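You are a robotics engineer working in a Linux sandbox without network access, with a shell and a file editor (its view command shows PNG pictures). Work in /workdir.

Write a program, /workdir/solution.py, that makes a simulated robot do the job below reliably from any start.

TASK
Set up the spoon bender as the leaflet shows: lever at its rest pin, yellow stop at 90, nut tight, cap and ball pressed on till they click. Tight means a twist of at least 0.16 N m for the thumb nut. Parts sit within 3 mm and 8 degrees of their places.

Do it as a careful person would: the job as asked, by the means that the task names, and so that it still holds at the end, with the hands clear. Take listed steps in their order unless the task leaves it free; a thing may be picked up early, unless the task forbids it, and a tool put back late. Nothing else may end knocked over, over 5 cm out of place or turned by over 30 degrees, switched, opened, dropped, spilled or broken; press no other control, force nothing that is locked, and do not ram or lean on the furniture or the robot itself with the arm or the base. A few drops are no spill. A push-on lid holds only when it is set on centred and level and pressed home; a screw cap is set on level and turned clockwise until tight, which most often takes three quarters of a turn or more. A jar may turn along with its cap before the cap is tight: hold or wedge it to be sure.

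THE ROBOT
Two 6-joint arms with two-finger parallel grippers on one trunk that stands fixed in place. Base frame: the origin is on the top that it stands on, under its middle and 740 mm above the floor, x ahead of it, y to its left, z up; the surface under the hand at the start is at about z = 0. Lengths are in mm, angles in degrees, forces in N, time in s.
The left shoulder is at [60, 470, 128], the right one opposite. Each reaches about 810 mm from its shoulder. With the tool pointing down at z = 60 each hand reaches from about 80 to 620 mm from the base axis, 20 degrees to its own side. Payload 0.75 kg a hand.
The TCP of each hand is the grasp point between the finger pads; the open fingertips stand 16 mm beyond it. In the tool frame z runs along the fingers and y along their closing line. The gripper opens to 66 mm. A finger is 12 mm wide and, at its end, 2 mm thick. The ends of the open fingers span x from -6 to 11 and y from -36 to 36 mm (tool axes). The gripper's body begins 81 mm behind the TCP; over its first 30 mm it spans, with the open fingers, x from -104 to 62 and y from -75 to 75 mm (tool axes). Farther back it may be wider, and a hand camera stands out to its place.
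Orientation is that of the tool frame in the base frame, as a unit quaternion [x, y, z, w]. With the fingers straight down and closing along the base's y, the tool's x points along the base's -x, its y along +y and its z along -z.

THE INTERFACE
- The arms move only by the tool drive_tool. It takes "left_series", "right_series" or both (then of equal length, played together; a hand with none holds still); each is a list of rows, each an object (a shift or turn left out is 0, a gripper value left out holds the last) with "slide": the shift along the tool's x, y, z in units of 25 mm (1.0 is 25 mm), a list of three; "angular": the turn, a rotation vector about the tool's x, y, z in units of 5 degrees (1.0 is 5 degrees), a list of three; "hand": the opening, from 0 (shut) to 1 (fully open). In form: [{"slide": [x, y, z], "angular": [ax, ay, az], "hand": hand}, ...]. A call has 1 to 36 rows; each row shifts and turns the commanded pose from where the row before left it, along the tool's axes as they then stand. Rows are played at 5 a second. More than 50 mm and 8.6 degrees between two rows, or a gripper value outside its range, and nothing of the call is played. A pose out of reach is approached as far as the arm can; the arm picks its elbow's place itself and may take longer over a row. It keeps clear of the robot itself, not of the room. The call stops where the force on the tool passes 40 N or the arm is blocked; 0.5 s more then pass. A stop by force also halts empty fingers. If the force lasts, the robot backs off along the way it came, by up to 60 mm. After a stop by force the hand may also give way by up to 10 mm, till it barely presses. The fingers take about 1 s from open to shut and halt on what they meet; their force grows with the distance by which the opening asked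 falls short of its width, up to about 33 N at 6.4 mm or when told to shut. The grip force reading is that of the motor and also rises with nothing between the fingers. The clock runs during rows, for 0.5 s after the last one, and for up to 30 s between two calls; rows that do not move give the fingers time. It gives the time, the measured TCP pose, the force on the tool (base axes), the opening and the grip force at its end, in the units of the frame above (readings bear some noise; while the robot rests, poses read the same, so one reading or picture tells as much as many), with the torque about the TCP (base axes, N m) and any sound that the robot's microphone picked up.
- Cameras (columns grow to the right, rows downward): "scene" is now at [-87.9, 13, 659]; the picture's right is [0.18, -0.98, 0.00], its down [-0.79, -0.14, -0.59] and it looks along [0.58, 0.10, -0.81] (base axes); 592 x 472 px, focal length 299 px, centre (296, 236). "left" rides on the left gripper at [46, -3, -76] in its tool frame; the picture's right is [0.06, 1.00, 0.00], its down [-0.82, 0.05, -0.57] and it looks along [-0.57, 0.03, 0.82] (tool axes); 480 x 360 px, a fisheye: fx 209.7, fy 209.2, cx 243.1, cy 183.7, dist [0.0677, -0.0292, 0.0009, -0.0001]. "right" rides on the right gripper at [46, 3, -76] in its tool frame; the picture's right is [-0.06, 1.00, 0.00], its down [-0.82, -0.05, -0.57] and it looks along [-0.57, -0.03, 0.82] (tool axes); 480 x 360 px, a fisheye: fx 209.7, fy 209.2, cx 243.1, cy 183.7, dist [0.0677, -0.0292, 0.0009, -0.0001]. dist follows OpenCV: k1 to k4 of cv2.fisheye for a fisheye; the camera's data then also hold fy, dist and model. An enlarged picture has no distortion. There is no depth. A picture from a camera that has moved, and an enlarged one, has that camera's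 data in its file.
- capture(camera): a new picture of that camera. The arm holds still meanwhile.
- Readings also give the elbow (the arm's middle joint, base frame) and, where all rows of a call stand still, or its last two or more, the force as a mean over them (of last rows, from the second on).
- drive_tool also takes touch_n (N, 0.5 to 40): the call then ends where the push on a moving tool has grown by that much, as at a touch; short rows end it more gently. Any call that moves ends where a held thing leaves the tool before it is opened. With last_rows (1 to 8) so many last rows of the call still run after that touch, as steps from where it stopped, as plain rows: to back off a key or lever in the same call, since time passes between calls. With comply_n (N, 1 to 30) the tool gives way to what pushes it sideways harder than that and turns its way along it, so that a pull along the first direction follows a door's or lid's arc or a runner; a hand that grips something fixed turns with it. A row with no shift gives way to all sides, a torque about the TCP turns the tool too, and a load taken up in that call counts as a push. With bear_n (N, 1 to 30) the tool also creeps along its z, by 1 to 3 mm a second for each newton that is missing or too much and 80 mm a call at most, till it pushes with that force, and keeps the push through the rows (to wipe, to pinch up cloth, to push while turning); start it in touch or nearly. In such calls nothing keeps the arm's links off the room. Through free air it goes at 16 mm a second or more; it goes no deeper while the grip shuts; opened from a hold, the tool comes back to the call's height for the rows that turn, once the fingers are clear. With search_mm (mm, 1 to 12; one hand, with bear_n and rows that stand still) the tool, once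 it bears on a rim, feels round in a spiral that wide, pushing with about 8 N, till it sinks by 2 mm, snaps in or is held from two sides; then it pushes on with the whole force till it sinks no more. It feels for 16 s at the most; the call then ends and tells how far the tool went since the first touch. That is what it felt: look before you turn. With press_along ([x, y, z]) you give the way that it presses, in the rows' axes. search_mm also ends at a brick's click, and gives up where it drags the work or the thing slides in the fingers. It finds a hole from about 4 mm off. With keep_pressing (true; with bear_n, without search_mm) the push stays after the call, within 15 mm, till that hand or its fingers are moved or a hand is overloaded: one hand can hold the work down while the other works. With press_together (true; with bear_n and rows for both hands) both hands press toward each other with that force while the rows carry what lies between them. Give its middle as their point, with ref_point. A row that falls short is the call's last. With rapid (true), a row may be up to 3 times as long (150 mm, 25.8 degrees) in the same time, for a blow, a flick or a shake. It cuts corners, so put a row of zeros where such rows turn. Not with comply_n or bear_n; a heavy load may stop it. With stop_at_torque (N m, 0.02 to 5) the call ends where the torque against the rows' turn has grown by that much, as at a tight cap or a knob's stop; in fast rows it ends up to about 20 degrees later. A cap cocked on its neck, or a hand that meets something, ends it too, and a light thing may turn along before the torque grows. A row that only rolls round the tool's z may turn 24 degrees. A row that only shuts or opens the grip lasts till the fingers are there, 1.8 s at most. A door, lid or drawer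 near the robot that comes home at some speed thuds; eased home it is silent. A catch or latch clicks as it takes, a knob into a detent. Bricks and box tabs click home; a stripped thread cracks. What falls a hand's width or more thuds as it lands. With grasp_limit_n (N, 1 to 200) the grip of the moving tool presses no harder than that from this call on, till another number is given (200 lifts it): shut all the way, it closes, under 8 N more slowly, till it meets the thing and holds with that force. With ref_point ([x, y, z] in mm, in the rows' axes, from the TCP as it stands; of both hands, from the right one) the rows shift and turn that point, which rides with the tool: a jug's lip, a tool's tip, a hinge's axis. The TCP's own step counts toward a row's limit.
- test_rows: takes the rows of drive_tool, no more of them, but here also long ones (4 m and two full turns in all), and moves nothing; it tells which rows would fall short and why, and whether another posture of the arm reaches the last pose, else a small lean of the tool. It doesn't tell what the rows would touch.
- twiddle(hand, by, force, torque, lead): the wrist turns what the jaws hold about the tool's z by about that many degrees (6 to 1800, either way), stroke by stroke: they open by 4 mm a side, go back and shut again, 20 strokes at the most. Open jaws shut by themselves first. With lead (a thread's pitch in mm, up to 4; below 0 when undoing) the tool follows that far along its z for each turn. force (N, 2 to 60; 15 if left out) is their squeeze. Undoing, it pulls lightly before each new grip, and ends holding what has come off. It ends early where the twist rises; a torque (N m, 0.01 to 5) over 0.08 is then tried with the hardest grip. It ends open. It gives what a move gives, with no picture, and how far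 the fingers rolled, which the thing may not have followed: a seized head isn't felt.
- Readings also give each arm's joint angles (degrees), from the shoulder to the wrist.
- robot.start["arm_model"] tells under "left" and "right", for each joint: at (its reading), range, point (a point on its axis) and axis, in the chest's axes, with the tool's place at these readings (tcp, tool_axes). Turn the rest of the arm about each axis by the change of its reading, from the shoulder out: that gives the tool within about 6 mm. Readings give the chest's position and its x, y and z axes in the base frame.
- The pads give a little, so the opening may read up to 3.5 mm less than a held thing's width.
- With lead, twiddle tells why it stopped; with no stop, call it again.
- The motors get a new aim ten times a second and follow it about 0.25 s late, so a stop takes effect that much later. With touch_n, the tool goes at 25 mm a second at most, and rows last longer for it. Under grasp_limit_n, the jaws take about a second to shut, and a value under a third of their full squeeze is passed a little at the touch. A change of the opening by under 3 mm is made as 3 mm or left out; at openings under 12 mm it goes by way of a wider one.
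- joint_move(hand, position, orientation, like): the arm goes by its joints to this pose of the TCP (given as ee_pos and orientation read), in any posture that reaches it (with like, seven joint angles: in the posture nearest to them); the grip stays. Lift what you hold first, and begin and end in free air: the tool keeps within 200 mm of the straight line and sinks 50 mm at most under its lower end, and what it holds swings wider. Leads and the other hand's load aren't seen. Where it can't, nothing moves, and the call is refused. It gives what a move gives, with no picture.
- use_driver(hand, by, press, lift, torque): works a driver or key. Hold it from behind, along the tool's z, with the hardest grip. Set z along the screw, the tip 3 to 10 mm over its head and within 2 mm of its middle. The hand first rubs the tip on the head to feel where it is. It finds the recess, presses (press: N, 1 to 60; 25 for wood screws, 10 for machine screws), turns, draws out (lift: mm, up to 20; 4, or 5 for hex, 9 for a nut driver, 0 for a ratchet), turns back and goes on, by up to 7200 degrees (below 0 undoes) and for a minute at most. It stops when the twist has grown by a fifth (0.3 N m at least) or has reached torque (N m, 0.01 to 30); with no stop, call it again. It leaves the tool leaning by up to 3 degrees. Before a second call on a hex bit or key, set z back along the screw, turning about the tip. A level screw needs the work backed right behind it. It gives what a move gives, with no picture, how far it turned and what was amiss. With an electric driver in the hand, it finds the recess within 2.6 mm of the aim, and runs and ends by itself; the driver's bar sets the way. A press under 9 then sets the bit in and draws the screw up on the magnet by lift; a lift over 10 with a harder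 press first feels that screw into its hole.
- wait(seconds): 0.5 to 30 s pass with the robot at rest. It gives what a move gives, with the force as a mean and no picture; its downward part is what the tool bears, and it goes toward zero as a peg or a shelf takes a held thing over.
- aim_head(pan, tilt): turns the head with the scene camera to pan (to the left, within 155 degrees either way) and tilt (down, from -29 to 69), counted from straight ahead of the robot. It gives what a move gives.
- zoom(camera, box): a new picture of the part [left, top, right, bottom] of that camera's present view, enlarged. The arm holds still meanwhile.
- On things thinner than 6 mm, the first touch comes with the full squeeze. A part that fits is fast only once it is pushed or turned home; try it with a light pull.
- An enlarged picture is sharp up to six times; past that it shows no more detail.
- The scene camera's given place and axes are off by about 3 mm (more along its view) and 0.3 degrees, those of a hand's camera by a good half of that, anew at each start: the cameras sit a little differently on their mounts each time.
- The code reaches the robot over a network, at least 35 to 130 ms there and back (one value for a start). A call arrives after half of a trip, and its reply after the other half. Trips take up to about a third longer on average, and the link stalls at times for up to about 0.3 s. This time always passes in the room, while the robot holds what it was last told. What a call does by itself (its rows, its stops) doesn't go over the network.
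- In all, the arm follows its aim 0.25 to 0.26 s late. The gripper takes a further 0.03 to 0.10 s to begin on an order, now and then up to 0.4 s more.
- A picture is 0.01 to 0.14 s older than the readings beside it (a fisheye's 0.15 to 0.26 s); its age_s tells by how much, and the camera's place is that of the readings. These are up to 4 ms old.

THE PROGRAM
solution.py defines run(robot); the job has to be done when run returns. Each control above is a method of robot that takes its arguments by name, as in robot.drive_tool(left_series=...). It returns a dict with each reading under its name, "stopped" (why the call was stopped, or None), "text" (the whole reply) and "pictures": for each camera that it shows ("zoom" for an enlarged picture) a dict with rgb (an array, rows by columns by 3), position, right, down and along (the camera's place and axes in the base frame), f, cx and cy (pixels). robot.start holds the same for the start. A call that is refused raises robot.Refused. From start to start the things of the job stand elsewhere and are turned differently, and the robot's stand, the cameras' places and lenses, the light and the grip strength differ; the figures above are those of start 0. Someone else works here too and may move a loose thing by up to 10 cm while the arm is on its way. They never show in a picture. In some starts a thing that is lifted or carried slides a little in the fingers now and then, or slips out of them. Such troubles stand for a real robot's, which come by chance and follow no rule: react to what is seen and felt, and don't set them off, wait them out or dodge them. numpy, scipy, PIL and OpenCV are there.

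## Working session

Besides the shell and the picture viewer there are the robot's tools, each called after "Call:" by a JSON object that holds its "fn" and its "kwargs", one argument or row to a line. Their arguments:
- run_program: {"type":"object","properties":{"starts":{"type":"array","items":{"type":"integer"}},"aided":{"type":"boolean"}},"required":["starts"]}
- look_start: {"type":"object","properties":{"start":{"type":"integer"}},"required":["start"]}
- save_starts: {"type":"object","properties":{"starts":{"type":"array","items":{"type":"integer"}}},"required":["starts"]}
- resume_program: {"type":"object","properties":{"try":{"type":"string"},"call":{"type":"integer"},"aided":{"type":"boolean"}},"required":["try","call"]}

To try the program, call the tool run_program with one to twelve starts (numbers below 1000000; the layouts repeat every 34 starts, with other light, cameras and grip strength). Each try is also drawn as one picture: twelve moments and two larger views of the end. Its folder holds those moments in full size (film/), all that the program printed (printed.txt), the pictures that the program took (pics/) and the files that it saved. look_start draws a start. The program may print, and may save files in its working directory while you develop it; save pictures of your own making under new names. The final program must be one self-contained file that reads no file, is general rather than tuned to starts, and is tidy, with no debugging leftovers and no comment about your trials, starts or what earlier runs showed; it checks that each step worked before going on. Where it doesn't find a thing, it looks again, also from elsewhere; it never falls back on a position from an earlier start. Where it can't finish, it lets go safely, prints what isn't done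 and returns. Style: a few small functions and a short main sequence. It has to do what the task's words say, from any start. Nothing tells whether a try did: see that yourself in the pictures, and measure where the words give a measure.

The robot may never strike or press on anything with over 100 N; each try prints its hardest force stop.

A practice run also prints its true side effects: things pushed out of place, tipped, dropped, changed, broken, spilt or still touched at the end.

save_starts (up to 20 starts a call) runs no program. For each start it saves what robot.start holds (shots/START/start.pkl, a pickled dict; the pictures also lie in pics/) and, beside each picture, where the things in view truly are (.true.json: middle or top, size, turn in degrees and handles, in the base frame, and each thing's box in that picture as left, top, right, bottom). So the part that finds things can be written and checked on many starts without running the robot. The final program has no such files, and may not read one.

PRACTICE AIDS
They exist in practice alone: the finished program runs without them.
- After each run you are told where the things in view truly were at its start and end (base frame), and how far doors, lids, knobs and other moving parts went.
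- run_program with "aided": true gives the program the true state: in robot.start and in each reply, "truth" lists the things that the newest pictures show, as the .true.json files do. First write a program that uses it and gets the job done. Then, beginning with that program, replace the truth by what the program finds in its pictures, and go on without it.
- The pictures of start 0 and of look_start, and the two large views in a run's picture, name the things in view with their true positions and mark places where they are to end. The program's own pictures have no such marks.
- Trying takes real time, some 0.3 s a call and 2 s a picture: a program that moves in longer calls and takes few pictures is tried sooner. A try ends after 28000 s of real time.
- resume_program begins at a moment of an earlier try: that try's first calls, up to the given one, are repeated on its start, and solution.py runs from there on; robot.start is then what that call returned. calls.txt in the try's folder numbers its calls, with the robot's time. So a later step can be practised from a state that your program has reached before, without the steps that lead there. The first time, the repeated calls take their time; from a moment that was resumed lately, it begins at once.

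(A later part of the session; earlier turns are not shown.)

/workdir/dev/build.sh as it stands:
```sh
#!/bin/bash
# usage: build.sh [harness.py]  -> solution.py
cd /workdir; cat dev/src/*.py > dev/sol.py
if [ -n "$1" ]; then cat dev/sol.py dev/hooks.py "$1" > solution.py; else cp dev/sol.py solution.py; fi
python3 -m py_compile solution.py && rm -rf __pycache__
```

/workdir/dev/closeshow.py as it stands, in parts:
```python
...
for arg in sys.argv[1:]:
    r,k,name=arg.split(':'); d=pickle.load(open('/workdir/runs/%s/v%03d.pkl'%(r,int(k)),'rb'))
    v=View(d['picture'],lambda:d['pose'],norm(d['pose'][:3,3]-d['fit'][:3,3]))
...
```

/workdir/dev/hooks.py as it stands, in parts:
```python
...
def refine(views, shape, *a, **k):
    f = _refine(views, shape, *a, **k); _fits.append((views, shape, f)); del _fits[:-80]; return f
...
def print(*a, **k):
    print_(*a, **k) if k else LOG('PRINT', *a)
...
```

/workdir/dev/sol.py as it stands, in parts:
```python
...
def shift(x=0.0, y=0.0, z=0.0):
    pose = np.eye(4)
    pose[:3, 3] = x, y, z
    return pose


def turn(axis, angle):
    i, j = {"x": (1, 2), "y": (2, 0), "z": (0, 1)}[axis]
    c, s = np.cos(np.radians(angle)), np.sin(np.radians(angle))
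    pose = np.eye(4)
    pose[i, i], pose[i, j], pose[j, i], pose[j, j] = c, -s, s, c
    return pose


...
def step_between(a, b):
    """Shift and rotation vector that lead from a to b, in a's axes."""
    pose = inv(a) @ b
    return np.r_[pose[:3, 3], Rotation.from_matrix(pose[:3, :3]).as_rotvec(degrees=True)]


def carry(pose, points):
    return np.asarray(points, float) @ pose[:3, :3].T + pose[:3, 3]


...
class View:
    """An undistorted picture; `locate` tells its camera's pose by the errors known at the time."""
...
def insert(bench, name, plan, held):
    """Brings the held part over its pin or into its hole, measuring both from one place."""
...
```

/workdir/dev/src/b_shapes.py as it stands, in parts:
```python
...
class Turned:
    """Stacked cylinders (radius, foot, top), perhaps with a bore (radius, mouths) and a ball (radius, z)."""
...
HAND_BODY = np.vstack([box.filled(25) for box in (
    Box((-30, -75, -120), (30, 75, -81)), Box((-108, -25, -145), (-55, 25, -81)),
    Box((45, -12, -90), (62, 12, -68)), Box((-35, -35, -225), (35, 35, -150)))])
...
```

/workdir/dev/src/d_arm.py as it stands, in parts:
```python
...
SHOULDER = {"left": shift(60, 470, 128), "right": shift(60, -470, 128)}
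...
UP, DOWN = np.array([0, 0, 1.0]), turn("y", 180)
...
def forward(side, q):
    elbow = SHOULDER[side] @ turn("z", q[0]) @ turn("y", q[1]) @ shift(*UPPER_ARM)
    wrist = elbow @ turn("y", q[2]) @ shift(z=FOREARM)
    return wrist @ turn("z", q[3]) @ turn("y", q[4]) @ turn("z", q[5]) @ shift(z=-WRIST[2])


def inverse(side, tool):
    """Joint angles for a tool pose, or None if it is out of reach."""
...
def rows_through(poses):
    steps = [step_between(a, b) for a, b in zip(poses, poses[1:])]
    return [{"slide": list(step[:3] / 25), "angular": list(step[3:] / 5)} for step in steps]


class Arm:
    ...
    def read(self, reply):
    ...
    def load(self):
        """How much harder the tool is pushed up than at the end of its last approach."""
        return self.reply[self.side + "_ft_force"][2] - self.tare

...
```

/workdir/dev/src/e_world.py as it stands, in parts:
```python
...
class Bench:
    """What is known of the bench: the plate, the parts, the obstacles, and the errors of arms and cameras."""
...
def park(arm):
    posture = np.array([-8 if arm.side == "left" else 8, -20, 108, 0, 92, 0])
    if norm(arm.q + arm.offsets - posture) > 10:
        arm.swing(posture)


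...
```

```bash
cd /workdir; cat dev/plantest.py dev/dr.py dev/sum.py | head -150
```

```text
import sys,time,pickle,glob
src=open('/workdir/dev/sol.py').read(); NOTE=lambda *a:None
exec(src)
def LOAD(f):
    own, arms = pickle.load(open(f, 'rb')); b = Bench.__new__(Bench); vars(b).update(own); b.arms = {}; b.margin = 1; b.strayed = set(); b.mistakes={n:[] for n in PARTS}
    b.solids = list(ROBOT_SOLIDS) + [(p, Box(lo, hi)) for p, lo, hi in own['solids']]
    for s, d in arms.items():
        a = b.arms[s] = Arm.__new__(Arm); vars(a).update(d)
    return b
if __name__=='__main__':
  b=LOAD(sys.argv[1]); name=sys.argv[2]; tilt=float(sys.argv[3])
  b.poses.pop(name,None); print('spot',free_spot(b,name))
  for xy in eval(sys.argv[4]):
    out=[]
    for yaw in range(0,360,90):
        b.poses[name]=shift(*xy)@resting(name,tilt,yaw); t=time.time(); s=''
        try:
            for k in range(5):
                p=plan_fitting(b,name,b.poses[name])
                if p: s+='F'; break
                p=plan_moving(b,name,b.poses[name])
                if not p: raise Trouble()
                s+='%s%d>%d,'%(p.arm.side[0],lean(-p.hold[:3,2])+.5,lean(p.goal[:3,2])+.5); b.poses[name]=p.goal
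        except Trouble: s+='X'
        out.append(s+'(%ds)'%(time.time()-t))
    print(xy,*out)
"""python3 dev/dr.py RUN n0 n1 [x,y,z]: the drives of a run"""
import sys; sys.path.insert(0,'/workdir/dev')
from stiff import *
D=pickle.load(open('/workdir/runs/%s/drives.pkl'%sys.argv[1],'rb')); p=eval(sys.argv[4]) if len(sys.argv)>4 else [0,0,0]
for d in D:
    if not int(sys.argv[2])<=d['n']<=int(sys.argv[3]): continue
    T=forward(d['side'],d['q']+d['off'])
    print(d['n'],d['side'][0],carry(T,p).round(1),T[:2,2].round(2),d['F'],d['w'],*(['q',d['q'].round()] if len(sys.argv)>5 else []),'STOP' if d['stop'] else '',d['heard'] or '')
"""Compact summary of runs: python3 dev/sum.py 022 023 ..."""
import sys,glob,re,pickle,os,numpy as np
def judge(t):
    d={x['name']:x for x in t}
    try:
        c=lambda n:np.array(d[n]['centre'])
        p=c('forming die'); a=c('angle stop')-p; b=c('tall stop')-p
        v=a-b; yaw=np.arctan2(v[1],v[0])-np.arctan2(61.1+36,-22.2+42)
        R=np.array([[np.cos(yaw),np.sin(yaw),0],[-np.sin(yaw),np.cos(yaw),0],[0,0,1]])
        want={'spacer ring':(0,0,34),'bending lever':(71.5,0,60),'forming die':(0,0,60),'thumb nut':(0,0,84.5),'roller':(37.5,0,60),'push cap':(37.5,0,81),'ball handle':(145,0,73),'angle stop':(-22.2,61.1,35),'tall stop':(-42,-36,43)}
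        return ' '.join('%s %.1f'%(n.split()[0][:4],np.linalg.norm(R@(c(n)-p*[1,1,0])-w)) if n in d else n+'?' for n,w in want.items())
    except KeyError as e: return 'missing %s'%e
def short(s):
    s=re.sub(r"[{}']|the commanded.*|stopped in row \d+ \(\w+ hand\):?|heard.: |\(the readings.*|a move was cut short: ","",s)
    for a,b in (('the torque grew by the amount asked','tq'),('the held thing left the tool','DROP'),('tool went since the first touch','went'),('the force on the tool passed its limit at','F'),('it sank and bears again, or is held from two sides','sank'),('the ','')): s=s.replace(a,b)
    return re.sub(r' +',' ',s).strip(' ;:')[:70]
for a in sys.argv[1:]:
  for r in sorted(glob.glob('/workdir/runs/%s*'%a)):
    print('#####',r.split('/')[-1]); out=''
    L=open(r+'/log.txt').read().split('\n')
    for i,l in enumerate(L):
        s=l.strip()
        if s.startswith('=='): cur=s; out+='\n'+s[3:].replace(' t ',' @').split('.')[0]+':'
        elif s.startswith('take'): m=s.split(); out+=' <%s %s/%s>'%(m[1][0],m[5],m[7])
        elif s.startswith('held v'):
            n=[float(x) for x in re.findall(r'-?\d+\.?\d*',s.split(']')[1])]; sup=float(s.split()[3])
            out+=' h%.0f'%np.linalg.norm(n[:3])+('(%.2f)'%sup if sup<0.6 else '')+('r%.0f'%np.linalg.norm(n[3:6]) if np.linalg.norm(n[3:6])>4 else '')
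        elif s.startswith('close') and float(s.split()[-1])<0.6: out+=' c(%s %s)'%(s.split()[1],s.split()[-1])
        elif 'REPLAN' in s: out+=' REPLAN'+s[5:-7].replace('  ',' ')
        elif s.startswith('stuck'): n=[float(x) for x in re.findall(r'-?\d+\.?\d*',s.split(']')[0])]; out+=' S%.1f'%n[2]+('~%.0f'%np.hypot(*n[:2]) if np.hypot(*n[:2])>2 else '')
        elif s.startswith('stroke'): out+='|' if int(s.split()[1])>290 else '|'+s.split()[1]
        elif s.startswith('tight') and not L[i+1].strip().startswith('tight'): m=s.split(); out+=' T(%s,%s,%s)'%(m[1],m[3],m[4])
        elif s.startswith('press') and not L[i+1].strip().startswith('press') and 'snap' not in L[i+1]: out+=' P'+s[5:].replace('  ',' ')
        elif s.startswith('lever'): m=s.split(); out+=' L%s'%m[1]+('(%s)'%m[-1] if float(m[-1])<0.45 else '')
        elif s.startswith('seat'): n=[float(x) for x in re.findall(r'-?\d+\.?\d*',s)]; out+=' z%.1f'%n[2]+('~%.0f'%np.hypot(*n[:2]) if np.hypot(*n[:2])>1.5 else '')
        elif s.startswith('#'): out+=' #'+short(s[2:])
        elif s.startswith('PRINT'): out+=' !!'+short(s[6:])
        elif s.startswith('survey') and ('ring' not in s or len(re.findall(r"\(",s))<9): out+=' V'+str([m for m in re.findall(r"'(\w+)': (\(.*?\))",s) if m[0] in cur or m[0]=='stop' and 'tall' in cur][-1 if 'tall' in cur else 0:][:1]).replace(' ','').replace("'",'')
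        elif s.startswith(('File','Trace')) or 'Error' in s: out+='\n'+s
    print(out.strip())
    if os.path.exists(r+'/truth_end.pkl') and 'Not done' not in out: print('JUDGE',judge(pickle.load(open(r+'/truth_end.pkl','rb'))))
```

```bash
cd /workdir; export OMP_NUM_THREADS=1 OPENBLAS_NUM_THREADS=1; dev/build.sh dev/none.py; cat > /tmp/t1.py <<'E'
import sys,pickle,glob
sys.path.insert(0,'/workdir/dev')
from plantest import *
def clear(side,q):
    T=forward(side,q); P=carry(inv(SHOULDER[side])@T,HAND_BODY)
    k=norm(P[:,:2],axis=1).argmin()
    return norm(P[k,:2]),P[k,2]+128
D=pickle.load(open('/workdir/runs/031_start37/drives.pkl','rb'))
for d in D:
    if 200<=d['n']<=212 or 258<=d['n']<=290: print(d['n'],d['q'].round(),(d['aim']-d['q']).round(1),np.round(clear(d['side'],d['q']),0),np.round(clear(d['side'],d['aim']),0),forward(d['side'],d['q'])[:3,3].round())
for f in sorted(glob.glob('/workdir/runs/0[23]*/drives.pkl')):
    D=pickle.load(open(f,'rb'))
    c=[(*clear(d['side'],d['aim']),d['n']) for d in D[::2]]
    print(f.split('/')[-2],np.round(min(c)))
E
python3 /tmp/t1.py
```

```text
200 [-56.  -3.  97.  -1.  85. -60.] [-0.6 -2.2  0.8  0.2 -1.2 -0.3] [265. 327.] [258. 332.] [251. 182. 207.]
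201 [ -13.  -35.  149.    0.   65. -132.] [-0.9 -0.2  0.5 -1.1 -1.6 -0.1] [ 80. 164.] [ 82. 199.] [208. 438.  83.]
203 [ -13.  -35.  150.    0.   65. -132.] [-0.9 -0.2  0.4 -0.8 -1.7 -0.1] [ 80. 163.] [ 82. 199.] [207. 437.  82.]
204 [ -13.  -30.  150.   -1.   60. -132.] [-1.5  0.   0.3 -0.8 -1.3 -0.5] [ 91. 149.] [ 91. 144.] [216. 432.  67.]
205 [ -13.  -28.  151.   -1.   58. -132.] [-1.3 -0.   0.5 -1.  -1.8  0.1] [ 90. 140.] [ 91. 135.] [214. 433.  57.]
206 [ -13.  -27.  152.   -1.   57. -132.] [-0.7  0.2  0.8 -1.  -2.1  0.6] [ 91. 136.] [ 91. 170.] [215. 432.  53.]
207 [ -13.  -27.  152.   -1.   57. -132.] [ 0.2  1.   1.7 -1.  -3.8  1.6] [ 91. 136.] [ 89. 163.] [215. 432.  53.]
208 [ -13.  -27.  152.   -1.   57. -132.] [ 1.3  1.9  2.7 -1.  -5.8  2.8] [ 91. 136.] [ 87. 157.] [215. 432.  53.]
209 [ -13.  -27.  152.   -1.   57. -132.] [ 2.5  3.8  4.  -1.2 -8.8  4.1] [ 90. 136.] [ 85. 146.] [215. 432.  53.]
210 [ -13.  -27.  152.   -1.   57. -132.] [ 2.7  4.3  4.3 -1.2 -9.7  4.4] [ 90. 135.] [ 84. 144.] [215. 432.  53.]
211 [ -13.  -27.  152.   -1.   57. -132.] [  2.9   4.9   4.6  -1.2 -10.7   4.6] [ 90. 135.] [ 84. 141.] [214. 432.  52.]
212 [ -13.  -27.  152.   -1.   57. -132.] [  3.1   5.5   4.9  -1.2 -11.6   4.8] [ 90. 135.] [ 83. 138.] [214. 432.  52.]
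258 [ -13.  -27.  152.   -1.   57. -132.] [ 13.1  48.8   3.9 -26.7 -53.5  41. ] [ 89. 134.] [ 99. -33.] [213. 432.  51.]
259 [ -13.  -27.  152.   -1.   57. -132.] [ 13.3  49.7   3.7 -33.6 -54.1  48. ] [ 89. 134.] [100. -36.] [213. 432.  51.]
260 [ -13.  -31.  149.   -1.   64. -132.] [ 13.3  44.    7.9  -7.3 -53.7  21.6] [ 88. 160.] [100.  -8.] [211. 433.  75.]
261 [  -5.   16.  111.   -4.   54. -122.] [  5.7  25.6  -4.6  -4.3 -22.3  11.1] [302. 100.] [325. -25.] [436. 424.  18.]
262 [ -6. -19. 109.  -1.  93.   2.] [-1.1 -1.9 -0.4  0.   0.2 -0.5] [190. 306.] [185. 336.] [309. 442. 235.]
270 [ -6. -20. 108.  -1.  93.   3.] [-0.9 -1.7 -0.1 -0.1  0.1 -0.7] [191. 308.] [185. 336.] [309. 441. 238.]
271 [-13. -33. 148.  -1.  65.  18.] [-1.5 -0.8  0.   0.2 -0.2 -1.9] [ 95. 150.] [ 95. 173.] [212. 431.  82.]
273 [-13. -33. 149.  -1.  64.  18.] [-1.4 -0.8 -0.2 -0.  -0.1 -1.6] [ 94. 150.] [ 95. 173.] [211. 431.  81.]
274 [-14. -29. 149.  -1.  60.  17.] [-1.6 -0.3 -0.   0.1 -0.1 -2. ] [103. 137.] [103. 137.] [219. 428.  68.]
275 [-14. -27. 151.  -1.  57.  17.] [-1.1 -0.6 -0.1  0.3  0.1 -1.8] [102. 124.] [102. 126.] [217. 428.  55.]
276 [-13. -26. 151.  -1.  56.  17.] [-0.8 -0.5 -0.   0.3  0.  -1.2] [101. 120.] [101. 121.] [217. 430.  51.]
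277 [-13. -25. 152.  -1.  55.  18.] [-0.8 -0.6  0.   0.2  0.1 -1.2] [101. 116.] [101. 117.] [218. 431.  46.]
278 [-12. -25. 152.  -1.  54.  18.] [-1.1 -0.8 -0.   0.2  0.3 -1.5] [101. 114.] [101. 116.] [218. 433.  45.]
279 [-12. -25. 152.  -1.  54.  18.] [-1.4 -0.7  0.2  0.2 -0.1 -1.7] [101. 113.] [100. 114.] [218. 433.  44.]
280 [-12. -24. 152.  -1.  53.  18.] [-1.5 -1.   0.3  0.2  0.2 -1.9] [102. 110.] [100. 111.] [219. 433.  40.]
281 [-12. -24. 153.  -1.  52.  18.] [-1.6 -1.1  0.3  0.2  0.1 -2. ] [102. 107.] [100. 108.] [218. 433.  38.]
282 [-12. -23. 153.  -1.  51.  18.] [-1.8 -0.9  0.2  0.2  0.2 -2.1] [101. 104.] [ 99. 105.] [217. 433.  35.]
283 [-12. -23. 154.  -1.  51.  18.] [-1.9 -0.7  0.2  0.2 -0.1 -2.3] [100. 102.] [ 99. 103.] [217. 433.  33.]
284 [-13. -22. 154.  -1.  50.  18.] [-1.9 -0.8  0.4  0.2 -0.1 -2.2] [102.  99.] [100. 100.] [218. 433.  30.]
285 [-13. -22. 154.  -1.  49.  18.] [-1.7 -0.9  0.3  0.2  0.1 -2.1] [101.  96.] [99. 97.] [218. 432.  27.]
286 [-13. -21. 154.  -1.  48.  18.] [-1.6 -0.8  0.4  0.2 -0.1 -1.9] [101.  94.] [99. 94.] [218. 432.  25.]
287 [-13. -21. 155.  -1.  47.  18.] [-1.5 -0.8  0.3  0.2 -0.  -1.8] [101.  91.] [99. 92.] [217. 432.  22.]
288 [-13. -20. 155.  -1.  47.  18.] [-1.4 -0.8  0.4  0.2 -0.  -1.7] [101.  89.] [99. 89.] [218. 432.  20.]
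289 [-13. -20. 155.  -1.  47.  18.] [-0.  -0.9 -0.5 -0.   0.  -0. ] [101.  89.] [105. 114.] [218. 432.  19.]
290 [-13. -30. 149.  -1.  64.  18.] [-0.  -1.2 -1.6  0.1 -0.2 -0.2] [ 97. 144.] [105. 174.] [212. 433.  74.]
024_start2 [182. 342.  54.]
025_start2 [185. 332.  56.]
026_start10 [118. 122. 241.]
026_start12 [182. 337. 589.]
026_start5 [186. 333. 403.]
026_start6 [109. 105.  54.]
026_start8 [120. 105.  50.]
027_start11 [154. 105. 315.]
027_start13 [178. 318. 727.]
027_start14 [145. 102.  48.]
027_start5 [184. 332. 237.]
027_start7 [182. 318. 656.]
027_start9 [147. 200.  40.]
028_start12 [180. 340. 503.]
028_start15 [136. 165. 376.]
028_start16 [166. 118. 322.]
028_start17 [143. 185. 267.]
028_start18 [103. 130. 245.]
028_start19 [161. 215. 226.]
029_start19 [176. 213.   4.]
030_start0 [159. 200. 246.]
030_start1 [105. 148. 385.]
030_start3 [ 95. 170. 290.]
031_start34 [181. 143. 342.]
031_start36 [ 93. 151.  40.]
031_start37 [ 82. 199. 203.]
031_start38 [140. 203.  40.]
031_start46 [183. 338. 823.]
```

```bash
cd /workdir; cat > /tmp/h.py <<'E'
def run(robot):
    b = Bench(robot); arm = b.arms['left']; park(arm)
    out = []
    for r in range(120, 221, 10):
        for spin in range(-150, 151, 30):
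            poses = [forward('left', arm.aim)]
            top = SHOULDER['left'] @ turn('z', -13) @ shift(r, 0, 150 - 128) @ DOWN @ turn('z', spin)
            mid = SHOULDER['left'] @ turn('z', -13) @ shift(240, 0, 200 - 128) @ DOWN @ turn('z', spin)
            poses += [mid] + [shift(z=-k * 10) @ top for k in range(15)]
            t = robot.test_rows(left_series=rows_through(poses))['text']
            out.append((r, spin, inverse('left', top), t))
    pickle.dump(out, open('selfcol.pkl', 'wb'))
E
dev/build.sh /tmp/h.py
```

```text
(no output)
```

Call:
{"fn": "run_program", "kwargs": {
  "starts": [0],
  "aided": true
}}

```text
start 0: the program ran to its end; ended at 9 s after 122 calls; force stops 0; side effects: none; picture: runs/032_start0/film.png
truly, at the start (base frame, mm): spacer ring middle [209.0, 100.0, 4.0], turned -155.0 degrees; bending lever middle [407.0, -8.0, 22.0], turned 2.0 degrees; forming die middle [191.0, 265.0, 12.0], turned 99.0 degrees; roller middle [458.0, 303.0, 12.0], turned 169.0 degrees; tall stop middle [592.0, -162.0, 29.0], turned 179.0 degrees; angle stop middle [428.0, -110.0, 25.0], turned -92.0 degrees; thumb nut middle [384.0, 300.0, 12.0], turned 30.0 degrees; push cap middle [194.0, 10.0, 8.0], turned -72.0 degrees; ball handle middle [449.0, 191.0, 15.0], turned 43.0 degrees; short tube middle [360.0, -170.0, 10.0], turned 0.0 degrees; short stop rack middle [453.0, -111.0, 10.0], turned -92.0 degrees; long tube middle [400.0, -230.0, 10.0], turned 0.0 degrees; short tube middle [480.0, -170.0, 10.0], turned 0.0 degrees; long tube middle [380.0, -290.0, 10.0], turned 0.0 degrees; leaflet middle [609.0, 150.0, 133.0], turned -90.0 degrees
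truly, at the end (base frame, mm): spacer ring middle [209.0, 100.0, 4.0], turned -155.0 degrees; bending lever middle [407.0, -8.0, 22.0], turned 2.0 degrees; forming die middle [191.0, 265.0, 12.0], turned 99.0 degrees; roller middle [458.0, 303.0, 12.0], turned 169.0 degrees; tall stop middle [592.0, -162.0, 29.0], turned 179.0 degrees; angle stop middle [428.0, -110.0, 25.0], turned -92.0 degrees; thumb nut middle [384.0, 300.0, 12.0], turned 30.0 degrees; push cap middle [194.0, 10.0, 8.0], turned -72.0 degrees; ball handle middle [449.0, 191.0, 15.0], turned 43.0 degrees; short tube middle [360.0, -170.0, 10.0], turned 0.0 degrees; short stop rack middle [453.0, -111.0, 10.0], turned -92.0 degrees; long tube middle [400.0, -230.0, 10.0], turned 0.0 degrees; short tube middle [480.0, -170.0, 10.0], turned 0.0 degrees; long tube middle [380.0, -290.0, 10.0], turned 0.0 degrees; leaflet middle [609.0, 150.0, 133.0], turned -90.0 degrees
```

```bash
cd /workdir; python3 - <<'E'
import pickle,re
o=pickle.load(open('runs/032_start0/selfcol.pkl','rb'))
print(o[0][3][:900]); print(o[-1][3][:300])
for r in range(120,221,10):
    s=''
    for rr,spin,q,t in o:
        if rr!=r: continue
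        m=re.findall(r'row (\d+)',t)
        s+=' %4d:%-5s'%(q[5] if q is not None else 0, ('%d%s'%(150-10*(int(m[0])-2),'b' if 'body' in t else 'r') if m else '-'))
    print(r,s)
E
```

```text
left hand would fall short: row 8, 9, 10, 11, 12, 13, 14, 15, 16 (row 8: the arm would meet the robot's body; short by 11.0 mm and 0.0 degrees; no clear posture reaches the last pose from here)
every row is in reach
120  -150:90b   -120:90b    -90:100b   -59:100b   -29:100b     0:100b    29:90b     59:100b    90:100b   119:100b   150:100b 
130  -150:90b   -119:90b    -90:100b   -59:100b   -29:100b     0:40b     29:90b     59:90b     90:100b   119:100b   150:80b  
140  -150:80b   -119:90b    -90:90b    -59:90b    -29:70b      0:10b     29:90b     59:90b     90:90b    119:90b    150:60b  
150  -150:60b   -119:80b    -90:90b    -59:70b    -29:40b      0:10b     30:50b     59:90b     90:90b    119:70b    150:40b  
160  -150:40b   -119:60b    -90:70b    -59:50b    -29:10b      0:10b     30:30b     59:70b     90:70b    119:50b    150:-    
170  -150:-     -119:50b    -90:50b    -59:40b    -29:-        0:-       30:-       60:50b     90:40b    119:40b    150:-    
180  -150:-     -119:-      -90:-      -59:-      -29:-        0:-       30:-       60:-       90:-      119:-      150:-    
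190  -149:-     -119:-      -89:-      -59:-      -29:-        0:-       30:-       60:-       90:-      120:-      150:-    
200  -150:-     -119:-      -89:-      -59:-      -29:-        0:-       30:-       60:-       90:-      120:-      150:-    
210  -150:-     -120:-      -90:-      -60:-      -30:-        0:-       29:-       59:-       89:-      119:-      150:-    
220  -150:-     -120:-      -90:-      -60:-      -30:-        0:-       29:-       59:-       89:-      119:-      150:-    
```

```bash
cd /workdir; export OMP_NUM_THREADS=1 OPENBLAS_NUM_THREADS=1; grep -n -A40 "== angle stop 0" runs/031_start37/log.txt | cut -c1-200 | head -50; cat > /tmp/t1.py <<'E'
import sys,pickle,glob
sys.path.insert(0,'/workdir/dev')
from plantest import *
for f in sorted(glob.glob('/workdir/runs/0[23]*/drives.pkl')):
    D=pickle.load(open(f,'rb'))
    for d in D:
        if d['aim'][2]<42 and d['rows']>3: print(f.split('/')[-2],d['n'],d['side'][0],d['q'].round(),(d['aim']-d['q']).round(1),d['F'],d['rows'],forward(d['side'],d['q']+d['off'])[:3,3].round())
E
python3 /tmp/t1.py | head -60
```

```text
188:== angle stop 0 t 1095.9
189-PRINT the arm did not get where it was sent
190-state 761 angle stop
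191-== angle stop 1 t 1099.2
192-  close v96 sup 0.24
193-  seat [-0.19 -0.31 15.56  0.03  0.01  0.  ]
194-survey {'angle': (456, -53, -1, 0), 'stop': (563, -159, -1, 0)} 17418
195-  close v100 sup 0.94
196-  close v100 sup 0.94
197-  moved [0.68 6.23 0.95] [ 0.05 -0.   -0.  ] 
198- take right w 16 slant 0 tilt 0 to [180.  -20.   -0.6] 0
199-  held v101 sup 0.75 [ 0.38 -0.03 38.3 ] [ 1.46 -0.82  0.36  0.72 -1.06  0.  ] w 14.7
200-  held v102 sup 0.73 [ 0.3   0.18 37.88] [ 0.22  0.03  0.41 -0.29 -0.54  0.  ] w 14.7
201-  close v103 sup 0.89
202-  close v103 sup 0.89
203-  moved [-3.72  2.06  2.03] [-0.03  0.02  0.  ] 
204- take left w 16 slant 0 tilt 0 to [386.91 198.39  14.  ] 0
205-  held v104 sup 0.88 [ 1.5  -0.6  36.48] [-0.32 -0.42  1.4  -2.24  0.1   0.  ] w 14.7
206-  held v107 sup 0.74 [ 1.6  -1.32 37.  ] [-0.08  0.73 -0.51  0.4  -0.01 -0.  ] w 14.7
207-  entry [ 0.12  0.17 18.58] [ 0.08 -0.03 -0.81]
208-  stuck [0.5  0.39 0.61] [0.7, -0.9, 10.8] 14.7
209-  close v108 sup 0.91
210-  seat [-0.11  0.48  1.54 -0.04 -0.05  0.  ]
211-state 844 tall stop
212-== tall stop 0 t 1231.2
213-  close v110 sup 0.75
214-  close v110 sup 0.76
215-  moved [ 0.58  5.4  -0.9 ] [ 0.06 -0.09 -0.  ] 
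216- take right w 24 slant 5 tilt 5 to [180.  -20.   -0.6] 0
217-  held v111 sup 0.81 [-1.43  0.1  36.9 ] [-0.5   0.54  3.9   0.66 -0.41  0.  ] w 23.0
218-  held v112 sup 0.79 [-1.33  0.31 36.46] [ 0.05 -0.21  0.45  0.02  0.06 -0.  ] w 23.0
219-  close v113 sup 0.80
220-  close v113 sup 0.79
221-  moved [-3.67  1.27  1.14] [-0.03  0.08 -0.  ] 
222- take left w 24 slant 0 tilt 0 to [289.74 217.83  14.  ] 0
223-  held v114 sup 0.82 [ 2.29 -0.29 40.18] [-0.   -0.69  0.88 -2.95  0.89  0.  ] w 23.4
224-  held v117 sup 0.84 [ 1.43 -0.17 40.2 ] [-0.86  0.1  -0.03  0.3  -0.04 -0.  ] w 23.0
225-  entry [-0.72  0.93 18.21] [-0.16  0.01 -0.16]
226-  stuck [ 0.37 -0.21  0.43] [-0.9, 0.6, 12.9] 23.0
227-  close v118 sup 0.94
228-  seat [-0.05  0.12  0.49 -0.12 -0.02 -0.  ]
025_start2 54 r [ 81.  47.  32. -12. 111.   4.] [ 0.  -0.9 -0.5  0.   0.   0. ] [1.0, 11.9, 5.6] 28 [180.  37. 151.]
026_start10 87 l [-62.  52.  32.   2.  98.  20.] [ 0.3 -0.1 -1.8 -0.1  0.9  0.2] [-4.7, 9.5, -1.5] 19 [335. -32.  94.]
026_start10 102 l [-62.  52.  39.   2.  93.  20.] [ 0.2 -2.8 -0.6  0.1  0.2  0.3] [-2.1, 2.7, -6.5] 6 [333. -29.  63.]
026_start10 477 l [-67.  55.  34. -25. 118. -53.] [-0.5 -0.8 -2.1 -0.5  0.4 -0.1] [-1.3, 4.1, 0.9] 32 [187. -19.  98.]
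026_start10 489 l [-67.  52.  42. -23. 112. -50.] [ 0.  -1.5 -2.7 -0.4  1.2 -1.2] [-1.7, 0.0, -3.1] 6 [183. -18.  85.]
026_start10 553 r [  45.   50.   35.   -2.   88. -160.] [ 0.1 -0.9 -0.8  0.  -0.1  0. ] [-8.0, -7.6, -1.3] 43 [494. -55.  93.]
026_start10 567 r [  45.   50.   40.   -2.   83. -159.] [ 0.3 -2.6 -0.5 -0.2 -0.2  0. ] [-0.6, -0.6, -3.5] 6 [491. -51.  73.]
026_start10 676 r [  42.   51.   34.   -5.   85. -148.] [ 0.2  0.1 -3.7 -0.9  1.4  0.4] [-8.2, -8.3, -1.5] 41 [535. -77.  96.]
026_start10 691 r [  42.   51.   36.   -6.   82. -147.] [ 0.1 -1.  -2.6 -0.7  0.7 -0.1] [-8.8, -7.9, -4.5] 6 [538. -76.  87.]
026_start12 167 l [-60.  48.  34.   1. 100. -62.] [ 0.1  0.3 -1.5  0.   0.8  0.1] [-6.0, 8.8, -1.7] 13 [334. -14. 135.]
026_start12 202 l [-61.  44.  42.   0.  94. -62.] [-0.5 -1.  -1.2  0.1  0.3 -0.2] [-3.4, 6.4, -2.5] 6 [328. -15. 122.]
026_start12 222 l [-61.  45.  40.   0.  95. -58.] [-0.5 -1.2 -0.5 -0.1  0.1 -0.3] [-5.6, 8.8, -2.0] 6 [330. -16. 125.]
026_start12 352 l [-62.  45.  39.   1.  97. -59.] [-0.  -0.2 -2.6 -0.2  0.6 -0.9] [-5.5, 9.7, -2.0] 24 [322. -16. 131.]
026_start12 483 l [-61.  47.  33.   0. 101.  61.] [-0.2  0.1 -4.  -0.2  1.8 -0.1] [-5.9, 9.7, -3.0] 27 [328. -13. 145.]
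026_start12 549 l [-60.  47.  32.   0. 102. 106.] [-0.2 -1.2 -1.1 -0.1  0.1  0.3] [-6.5, 9.6, -3.2] 34 [329. -12. 145.]
026_start12 723 l [-62.  47.  32.   1. 102.  46.] [ 0.1 -0.6 -1.1  0.2 -0.2 -0.6] [-4.6, 10.0, -2.4] 27 [320. -19. 145.]
026_start12 739 l [-61.  45.  34.  -0. 100.  46.] [-0.   0.4 -1.9 -0.   0.5 -0.1] [-6.2, 10.0, -2.4] 6 [321. -18. 154.]
026_start12 752 l [-61.  46.  31.  -0. 101.  47.] [-0.  -1.1 -0.7 -0.2 -0.2 -0.2] [-5.3, 9.2, -1.8] 5 [325. -20. 160.]
026_start12 762 l [-61.  47.  29.  -1. 102.  47.] [ 0.  -0.7 -0.  -0.  -0.5 -0.2] [-5.8, 10.0, -2.6] 5 [325. -22. 166.]
026_start12 768 l [-61.  48.  28.   1. 104. -59.] [-0.5 -0.8  0.3  0.1 -0.7 -0.4] [-0.8, 1.6, 0.5] 26 [328. -16. 156.]
026_start5 1026 l [-79.  49.  42.   4.  98.  22.] [-0.5 -0.3 -1.8  0.2  0.5 -0.4] [-1.5, 10.6, -1.2] 25 [166. -50.  82.]
026_start5 1038 l [-80.  52.  39.   4.  99.  22.] [ 0.1 -2.2 -0.4 -0.1 -0.1  0. ] [-1.4, -0.2, -2.2] 6 [164. -54.  66.]
026_start5 1151 l [-77.  39.  43.  -1.  98. 149.] [ 0.4 -0.9 -2.9  0.1  0.9  0.6] [-2.0, 9.6, -1.7] 8 [176. -47. 164.]
026_start6 122 l [ -67.   50.   38.   -1.   93. -160.] [-0.2 -0.6 -3.   0.   0.6  0.1] [-4.4, 11.3, -1.8] 33 [284. -51.  86.]
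026_start6 136 l [ -66.   50.   38.   -1.   92. -160.] [-0.3 -1.1 -3.3  0.1  0.5 -0.1] [-5.6, 11.8, -5.8] 6 [289. -51.  78.]
026_start6 394 r [ 66.  52.  40. -33.  80.  79.] [-0.2 -0.2 -1.4 -0.8  0.1  0. ] [-5.0, -11.2, 0.2] 27 [401.  50.  81.]
026_start6 531 l [-62.  55.  28.  -5.  79.  14.] [-0.7 -2.1  0.8 -0.7 -0.8  0.1] [-6.5, 9.5, -2.1] 25 [ 347. -107.  103.]
026_start6 545 l [-62.  53.  32.  -6.  75.  15.] [-0.8 -2.1  0.7 -0.6 -0.9 -0.6] [-6.1, 11.1, -2.7] 6 [ 351. -105.   93.]
026_start8 610 l [-65.  40.  44.  -2.  99.  42.] [ 0.  -0.4 -1.9 -0.1  0.6 -0.3] [-3.4, 7.2, -2.2] 5 [275. -18. 158.]
026_start8 727 r [ 37.  53.  32.   8.  90. 129.] [-0.5 -1.4 -0.7  0.8  0.1 -0.1] [-4.4, -3.9, -0.8] 27 [517. -91.  90.]
026_start8 730 r [ 37.  50.  32.   9.  93. 129.] [-0.7 -3.4  1.   0.9 -0.5 -0.2] [12.5, 9.0, 1.5] 4 [509. -96. 117.]
026_start8 742 r [ 38.  50.  40.   8.  84. 129.] [-0.3 -2.3 -1.3  1.   0.4  0.2] [-4.3, -3.6, -4.5] 6 [505. -82.  79.]
027_start11 88 l [-63.  52.  33.  -1.  94.  29.] [-0.2  0.5 -3.8 -0.2  1.6 -0.2] [-6.1, 10.4, -2.2] 15 [320. -40.  89.]
027_start11 103 l [-63.  51.  36.  -1.  91.  29.] [-0.  -0.6 -2.9  0.2  0.6 -0.1] [-6.2, 11.9, -5.9] 6 [320. -40.  80.]
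027_start13 88 l [-77.  48.  42.  -1.  85.  12.] [-0.1 -0.5 -1.1 -0.   0.6 -0.5] [-0.5, 8.6, -1.9] 26 [186. -93.  92.]
027_start14 299 l [ -68.   54.   31.    5.   96. -158.] [ 0.2  0.3 -3.6  0.1  1.3 -0.7] [-4.8, 13.0, -1.7] 26 [287. -59.  81.]
027_start14 491 l [-62.  52.  33.   5.  82.  -2.] [-0.4 -1.2 -1.5  0.  -0.5 -0.1] [-4.5, 7.4, -1.2] 23 [361. -73.  98.]
027_start14 504 l [-63.  52.  36.   5.  78.  -2.] [-0.  -1.9 -1.6 -0.2  0.2  0.4] [-2.1, 3.3, -1.6] 6 [360. -77.  82.]
027_start7 85 l [-67.  48.  41.   0.  94.  31.] [-0.1  0.6 -3.  -0.2  1.1 -0.4] [-4.0, 9.3, -2.2] 16 [272. -50.  91.]
027_start7 99 l [-67.  49.  44.   0.  91.  30.] [ 0.  -2.2 -2.8  0.   0.6  0.1] [-0.7, 0.8, -6.4] 6 [275. -47.  65.]
027_start7 133 l [-60.  48.  32.   0. 102. -63.] [-0.2  0.8 -2.5 -0.3  1.1  0.1] [-5.8, 10.3, -1.7] 37 [336. -18. 134.]
027_start7 156 l [-60.  46.  38.   0.  97. -63.] [-0.5 -1.  -0.2 -0.1 -0.1 -0. ] [-6.1, 8.8, -2.2] 6 [335. -16. 127.]
027_start7 287 l [-61.  45.  39.   0.  98. -59.] [ 0.1  1.4 -5.1 -0.3  2.2 -0.5] [-4.6, 9.7, -2.4] 24 [325. -15. 129.]
027_start7 292 l [-43.  53.  33.  -7.  90.  48.] [ 0.2 -0.2 -2.  -0.6  0.5 -0.5] [-8.3, 6.9, -1.2] 26 [481.  43.  84.]
027_start7 306 l [-43.  53.  37.  -7.  86.  49.] [-0.  -2.1 -2.   0.1  0.6 -0.7] [0.0, -0.3, -3.4] 6 [479.  42.  62.]
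027_start7 504 l [ -61.   46.   33.    0.  103. -135.] [ 0.1 -0.8 -1.9 -0.3  0.6 -0.1] [-6.3, 8.7, -3.5] 14 [323. -15. 149.]
027_start7 520 l [ -61.   42.   40.    1.   97. -135.] [-0.  -0.3 -0.5 -0.   0.   0.1] [-5.1, 9.2, -2.7] 6 [329. -13. 151.]
027_start7 533 l [ -61.   41.   42.    1.   96. -135.] [-0.1 -0.2 -2.6 -0.2  0.5 -0. ] [-3.2, 5.6, -2.0] 5 [328. -11. 156.]
027_start7 540 l [-61.  45.  34.   0. 103. 119.] [ 0.   1.2 -5.4 -0.3  2.2  0.1] [-5.5, 9.8, -3.1] 47 [321. -14. 153.]
027_start7 546 r [46. 49. 40. -1. 84. 18.] [-0.2  1.  -4.1 -0.2  1.1 -0.2] [-8.5, -8.8, -2.6] 22 [477. -44.  87.]
027_start7 561 r [46. 50. 41. -2. 82. 18.] [ 0.  -1.5 -3.4 -0.1  1.1 -0.3] [-1.0, -0.3, -3.0] 6 [483. -46.  74.]
027_start7 622 r [ 29.  50.  39.  15.  72. 148.] [ 0.2  0.3 -2.4 -0.   0.5  0.1] [-10.5, -5.2, -1.5] 33 [ 597. -125.   93.]
027_start7 625 r [ 27.  48.  38.  15.  76. 147.] [-0.1 -0.7 -3.2 -0.3  1.4 -0.1] [6.2, 4.5, -0.3] 4 [ 599. -142.  117.]
027_start7 636 r [ 28.  51.  41.  16.  70. 146.] [ 0.1 -2.3 -1.2 -0.4 -0.1  0.6] [-3.5, -1.9, -4.4] 6 [ 601. -125.   77.]
027_start9 87 l [-66.  53.  32.   0.  91.  29.] [ 0.3  0.3 -4.6 -0.   1.5  0.2] [-4.4, 10.9, -1.2] 29 [298. -68.  89.]
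028_start12 164 l [-61.  45.  38.   1.  97. -60.] [ 0.   0.  -2.  -0.2  0.7  0.2] [-5.2, 9.4, -2.1] 13 [325. -15. 134.]
028_start12 200 l [-61.  45.  41.   1.  94. -60.] [-0.  -0.6 -2.2 -0.4  1.2  0.1] [-2.0, 2.0, -3.2] 6 [328. -16. 122.]
028_start12 336 l [-61.  45.  39.   1.  97. -59.] [-0.2  0.5 -2.4 -0.2  0.6 -1. ] [-5.0, 9.7, -3.5] 24 [324. -15. 133.]
028_start12 463 l [-61.  46.  35.   0. 101. 121.] [-0.3 -0.5 -2.1  0.   0.7  0. ] [-5.9, 10.8, -2.6] 36 [325. -12. 145.]
028_start12 545 l [-61.  47.  33.   0. 101.  91.] [-0.  -0.6 -2.2 -0.   1.   0.5] [-4.8, 7.6, -0.5] 32 [325. -14. 146.]Traceback (most recent call last):
  File "/tmp/t1.py", line 7, in <module>
    if d['aim'][2]<42 and d['rows']>3: print(f.split('/')[-2],d['n'],d['side'][0],d['q'].round(),(d['aim']-d['q']).round(1),d['F'],d['rows'],forward(d['side'],d['q']+d['off'])[:3,3].round())
                                       ~~~~~^^^^^^^^^^^^^^^^^^^^^^^^^^^^^^^^^^^^^^^^^^^^^^^^^^^^^^^^^^^^^^^^^^^^^^^^^^^^^^^^^^^^^^^^^^^^^^^^^^^^^^^^^^^^^^^^^^^^^^^^^^^^^^^^^^^^^^^^^^^^^^^^^^
BrokenPipeError: [Errno 32] Broken pipe
```

```bash
cd /workdir; for r in runs/02[678]_* runs/031_*; do awk -v r=$r '/== angle stop/{f=1} /== tall stop/{f=0} f&&/close v/{c=$0} f&&/seat/{print r, c, $0}' $r/log.txt; done
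```

```text
runs/026_start10   close v91 sup 0.14   seat [-0.65  0.24 16.15  0.    0.    0.  ]
runs/026_start10   close v103 sup 0.92   seat [ 0.53 -0.3   1.8   0.03  0.04 -0.  ]
runs/026_start12   close v147 sup 0.91   seat [-0.03 -0.21  1.37  0.05  0.   -0.  ]
runs/026_start6   close v89 sup 0.83   seat [-0.37  0.03  0.49 -0.03 -0.04 -0.  ]
runs/026_start8   close v102 sup 0.92   seat [-0.25 -0.51  1.5   0.05  0.01  0.  ]
runs/027_start11   close v90 sup 0.91   seat [ 0.24 -0.1   1.41  0.03 -0.   -0.  ]
runs/027_start13   close v114 sup 0.91   seat [ 0.68 -0.04  2.72  0.06  0.04  0.  ]
runs/027_start14   close v87 sup 0.86   seat [-0.33  0.48  1.14  0.    0.03 -0.  ]
runs/027_start5   close v129 sup 0.96   seat [-0.13 -0.26  1.44  0.04  0.01 -0.  ]
runs/027_start7   close v93 sup 0.89   seat [-0.46  0.6   1.81 -0.04  0.03 -0.  ]
runs/027_start9   close v92 sup 0.86   seat [ 0.15 -0.48  2.46  0.07  0.01  0.  ]
runs/028_start12   close v175 sup 0.95   seat [-0.72  0.04  2.5   0.   -0.06  0.  ]
runs/028_start15   close v105 sup 0.93   seat [ 0.26 -0.05  1.27  0.03 -0.01  0.  ]
runs/028_start16   close v93 sup 0.92   seat [-0.99 -0.2   2.09 -0.   -0.03 -0.  ]
runs/028_start17   close v91 sup 0.80   seat [ 0.59 -0.44  2.15  0.05  0.02 -0.  ]
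runs/028_start18   close v95 sup 0.87   seat [ 0.36 -0.17  1.45  0.02  0.02  0.  ]
runs/028_start19   close v102 sup 0.91   seat [ 0.07  0.89  2.59 -0.04  0.04 -0.  ]
runs/031_start34   close v111 sup 0.91   seat [-0.15  0.26  1.71 -0.04 -0.04 -0.  ]
runs/031_start36   close v103 sup 0.96   seat [ 0.81  0.58  3.24 -0.03  0.05 -0.  ]
runs/031_start37   close v96 sup 0.24   seat [-0.19 -0.31 15.56  0.03  0.01  0.  ]
runs/031_start37   close v108 sup 0.91   seat [-0.11  0.48  1.54 -0.04 -0.05  0.  ]
runs/031_start38   close v90 sup 0.89   seat [-0.55 -0.01  3.93  0.06 -0.02 -0.  ]
runs/031_start46   close v129 sup 0.84   seat [-0.5   0.52  2.03 -0.02 -0.06 -0.  ]
```

```bash
cd /workdir; export OMP_NUM_THREADS=1 OPENBLAS_NUM_THREADS=1; cat > /tmp/t2.py <<'E'
import sys,pickle,glob,re
sys.path.insert(0,'/workdir/dev')
from plantest import *
cases=[]
for r in sorted(glob.glob('runs/02[678]_*')+glob.glob('runs/031_*')):
    L=open(r+'/log.txt').read()
    if '== angle stop' not in L: continue
    s=L[L.index('== angle stop'):L.index('== tall stop') if '== tall stop' in L else None]
    for v,n in re.findall(r'close v(\d+) sup 0.[89]\d\n  seat \[(.*?)\]',s):
        d=pickle.load(open(r+'/v%03d.pkl'%int(v),'rb')); off=np.array(n.split(),float)
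        view=View(d['picture'],lambda d=d:d['pose'],130); cases.append((view,d['fit'],off))
for r,top in [(7.9,41),(8,41),(8,41.5),(8,42),(8.1,41),(8.1,42)]:
    shape=Turned([(5,.6,16),(r,16,top)]); z=[];sup=[]
    for view,fit,off in cases:
        f=refine([view],shape,fit,[4,4,4,.2,.2,.01],(4,3,2,2,2))
        z.append(off[2]+step_between(fit,f.pose)[2]); sup.append(f.support)
    print(r,top,np.round(z,1),np.mean(z).round(2),np.std(z).round(2),np.mean(sup).round(3))
E
python3 /tmp/t2.py; python3 - <<'E'
import cv2
im=cv2.imread('/workdir/runs/031_start38/v090_close_angle_stop.jpg'); print(im.shape); cv2.imwrite('/workdir/view/a.png',cv2.resize(im,None,fx=2,fy=2,interpolation=cv2.INTER_CUBIC))
E
```

```text
7.9 41 [1.8 1.9 0.6 1.8 1.7 2.5 1.4 1.8 2.2 2.  2.6 1.6 2.7 2.2 1.7 1.8 2.2 2.6
 1.8 3.9 1.8] 2.02 0.62 0.892
8 41 [ 0.5  0.6 -0.1  0.4  0.4  1.2  0.5  0.7  0.7  0.7  1.2  0.3  1.3  1.3
  0.5  0.6  0.8  1.2  0.5  2.4  0.4] 0.76 0.52 0.898
8 41.5 [-0.2 -0.  -1.3 -0.2 -0.3  0.5 -0.5  0.1  0.1  0.   0.6 -0.4  0.9  0.6
 -0.2 -0.1  0.2  0.6 -0.2  1.9 -0.3] 0.08 0.62 0.896
8 42 [-0.7 -0.5 -2.2 -0.8 -0.9 -0.  -1.5 -0.5 -0.5 -0.4  0.1 -1.   0.3  0.3
 -0.7 -0.5 -0.3  0.1 -0.7  1.4 -0.9] -0.47 0.71 0.885
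8.1 41 [-0.8 -0.6 -1.  -0.9 -1.  -0.2 -0.6 -0.7 -0.6 -0.6 -0.2 -1.   0.   0.2
 -0.8 -0.8 -0.5 -0.2 -0.9  0.9 -1. ] -0.54 0.47 0.898
8.1 42 [-2.1 -2.  -3.1 -2.2 -2.2 -1.4 -2.4 -1.9 -2.  -1.9 -1.3 -2.4 -1.  -1.1
 -2.1 -2.1 -1.7 -1.4 -2.2 -0.1 -2.3] -1.85 0.62 0.897
(480, 480, 3)
```

View /workdir/view/a.png

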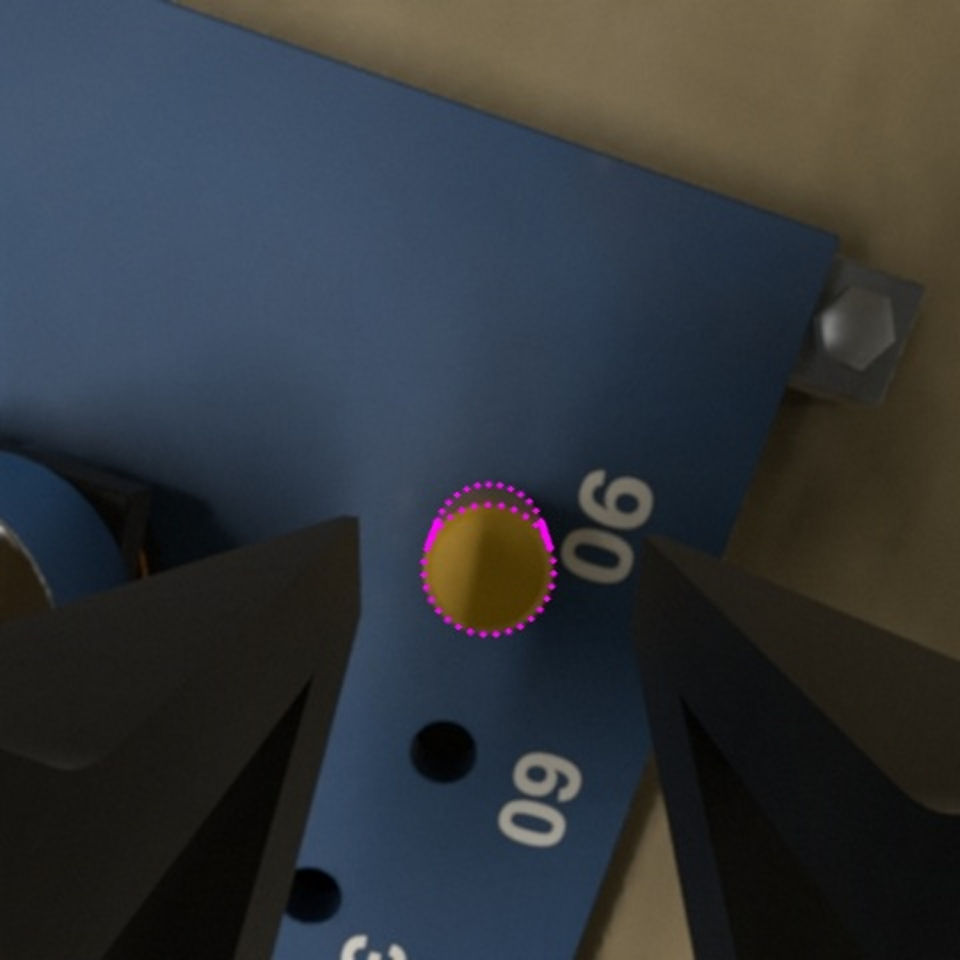

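```bash
cd /workdir; python3 - <<'E'
import sys; sys.path.insert(0,'dev'); from ed import *
import inspect; print(inspect.getsource(sub))
E
grep -n "out of reach\|Trouble(" dev/src/d_arm.py | head
```

```text
def sub(f,a,b):
    f='/workdir/dev/src/'+f; s=open(f).read(); assert s.count(a)==1,(f,a,s.count(a)); open(f,'w').write(s.replace(a,b))

22:    """Joint angles for a tool pose, or None if it is out of reach."""
82:            raise Trouble("the part slipped out of the fingers")
95:            raise Trouble("a move was cut short: " + self.reply["stopped"])
98:            raise Trouble("the arm did not get where it was sent")
103:            raise Trouble("a pose is out of reach")
132:            raise Trouble("a pose is out of reach")
```

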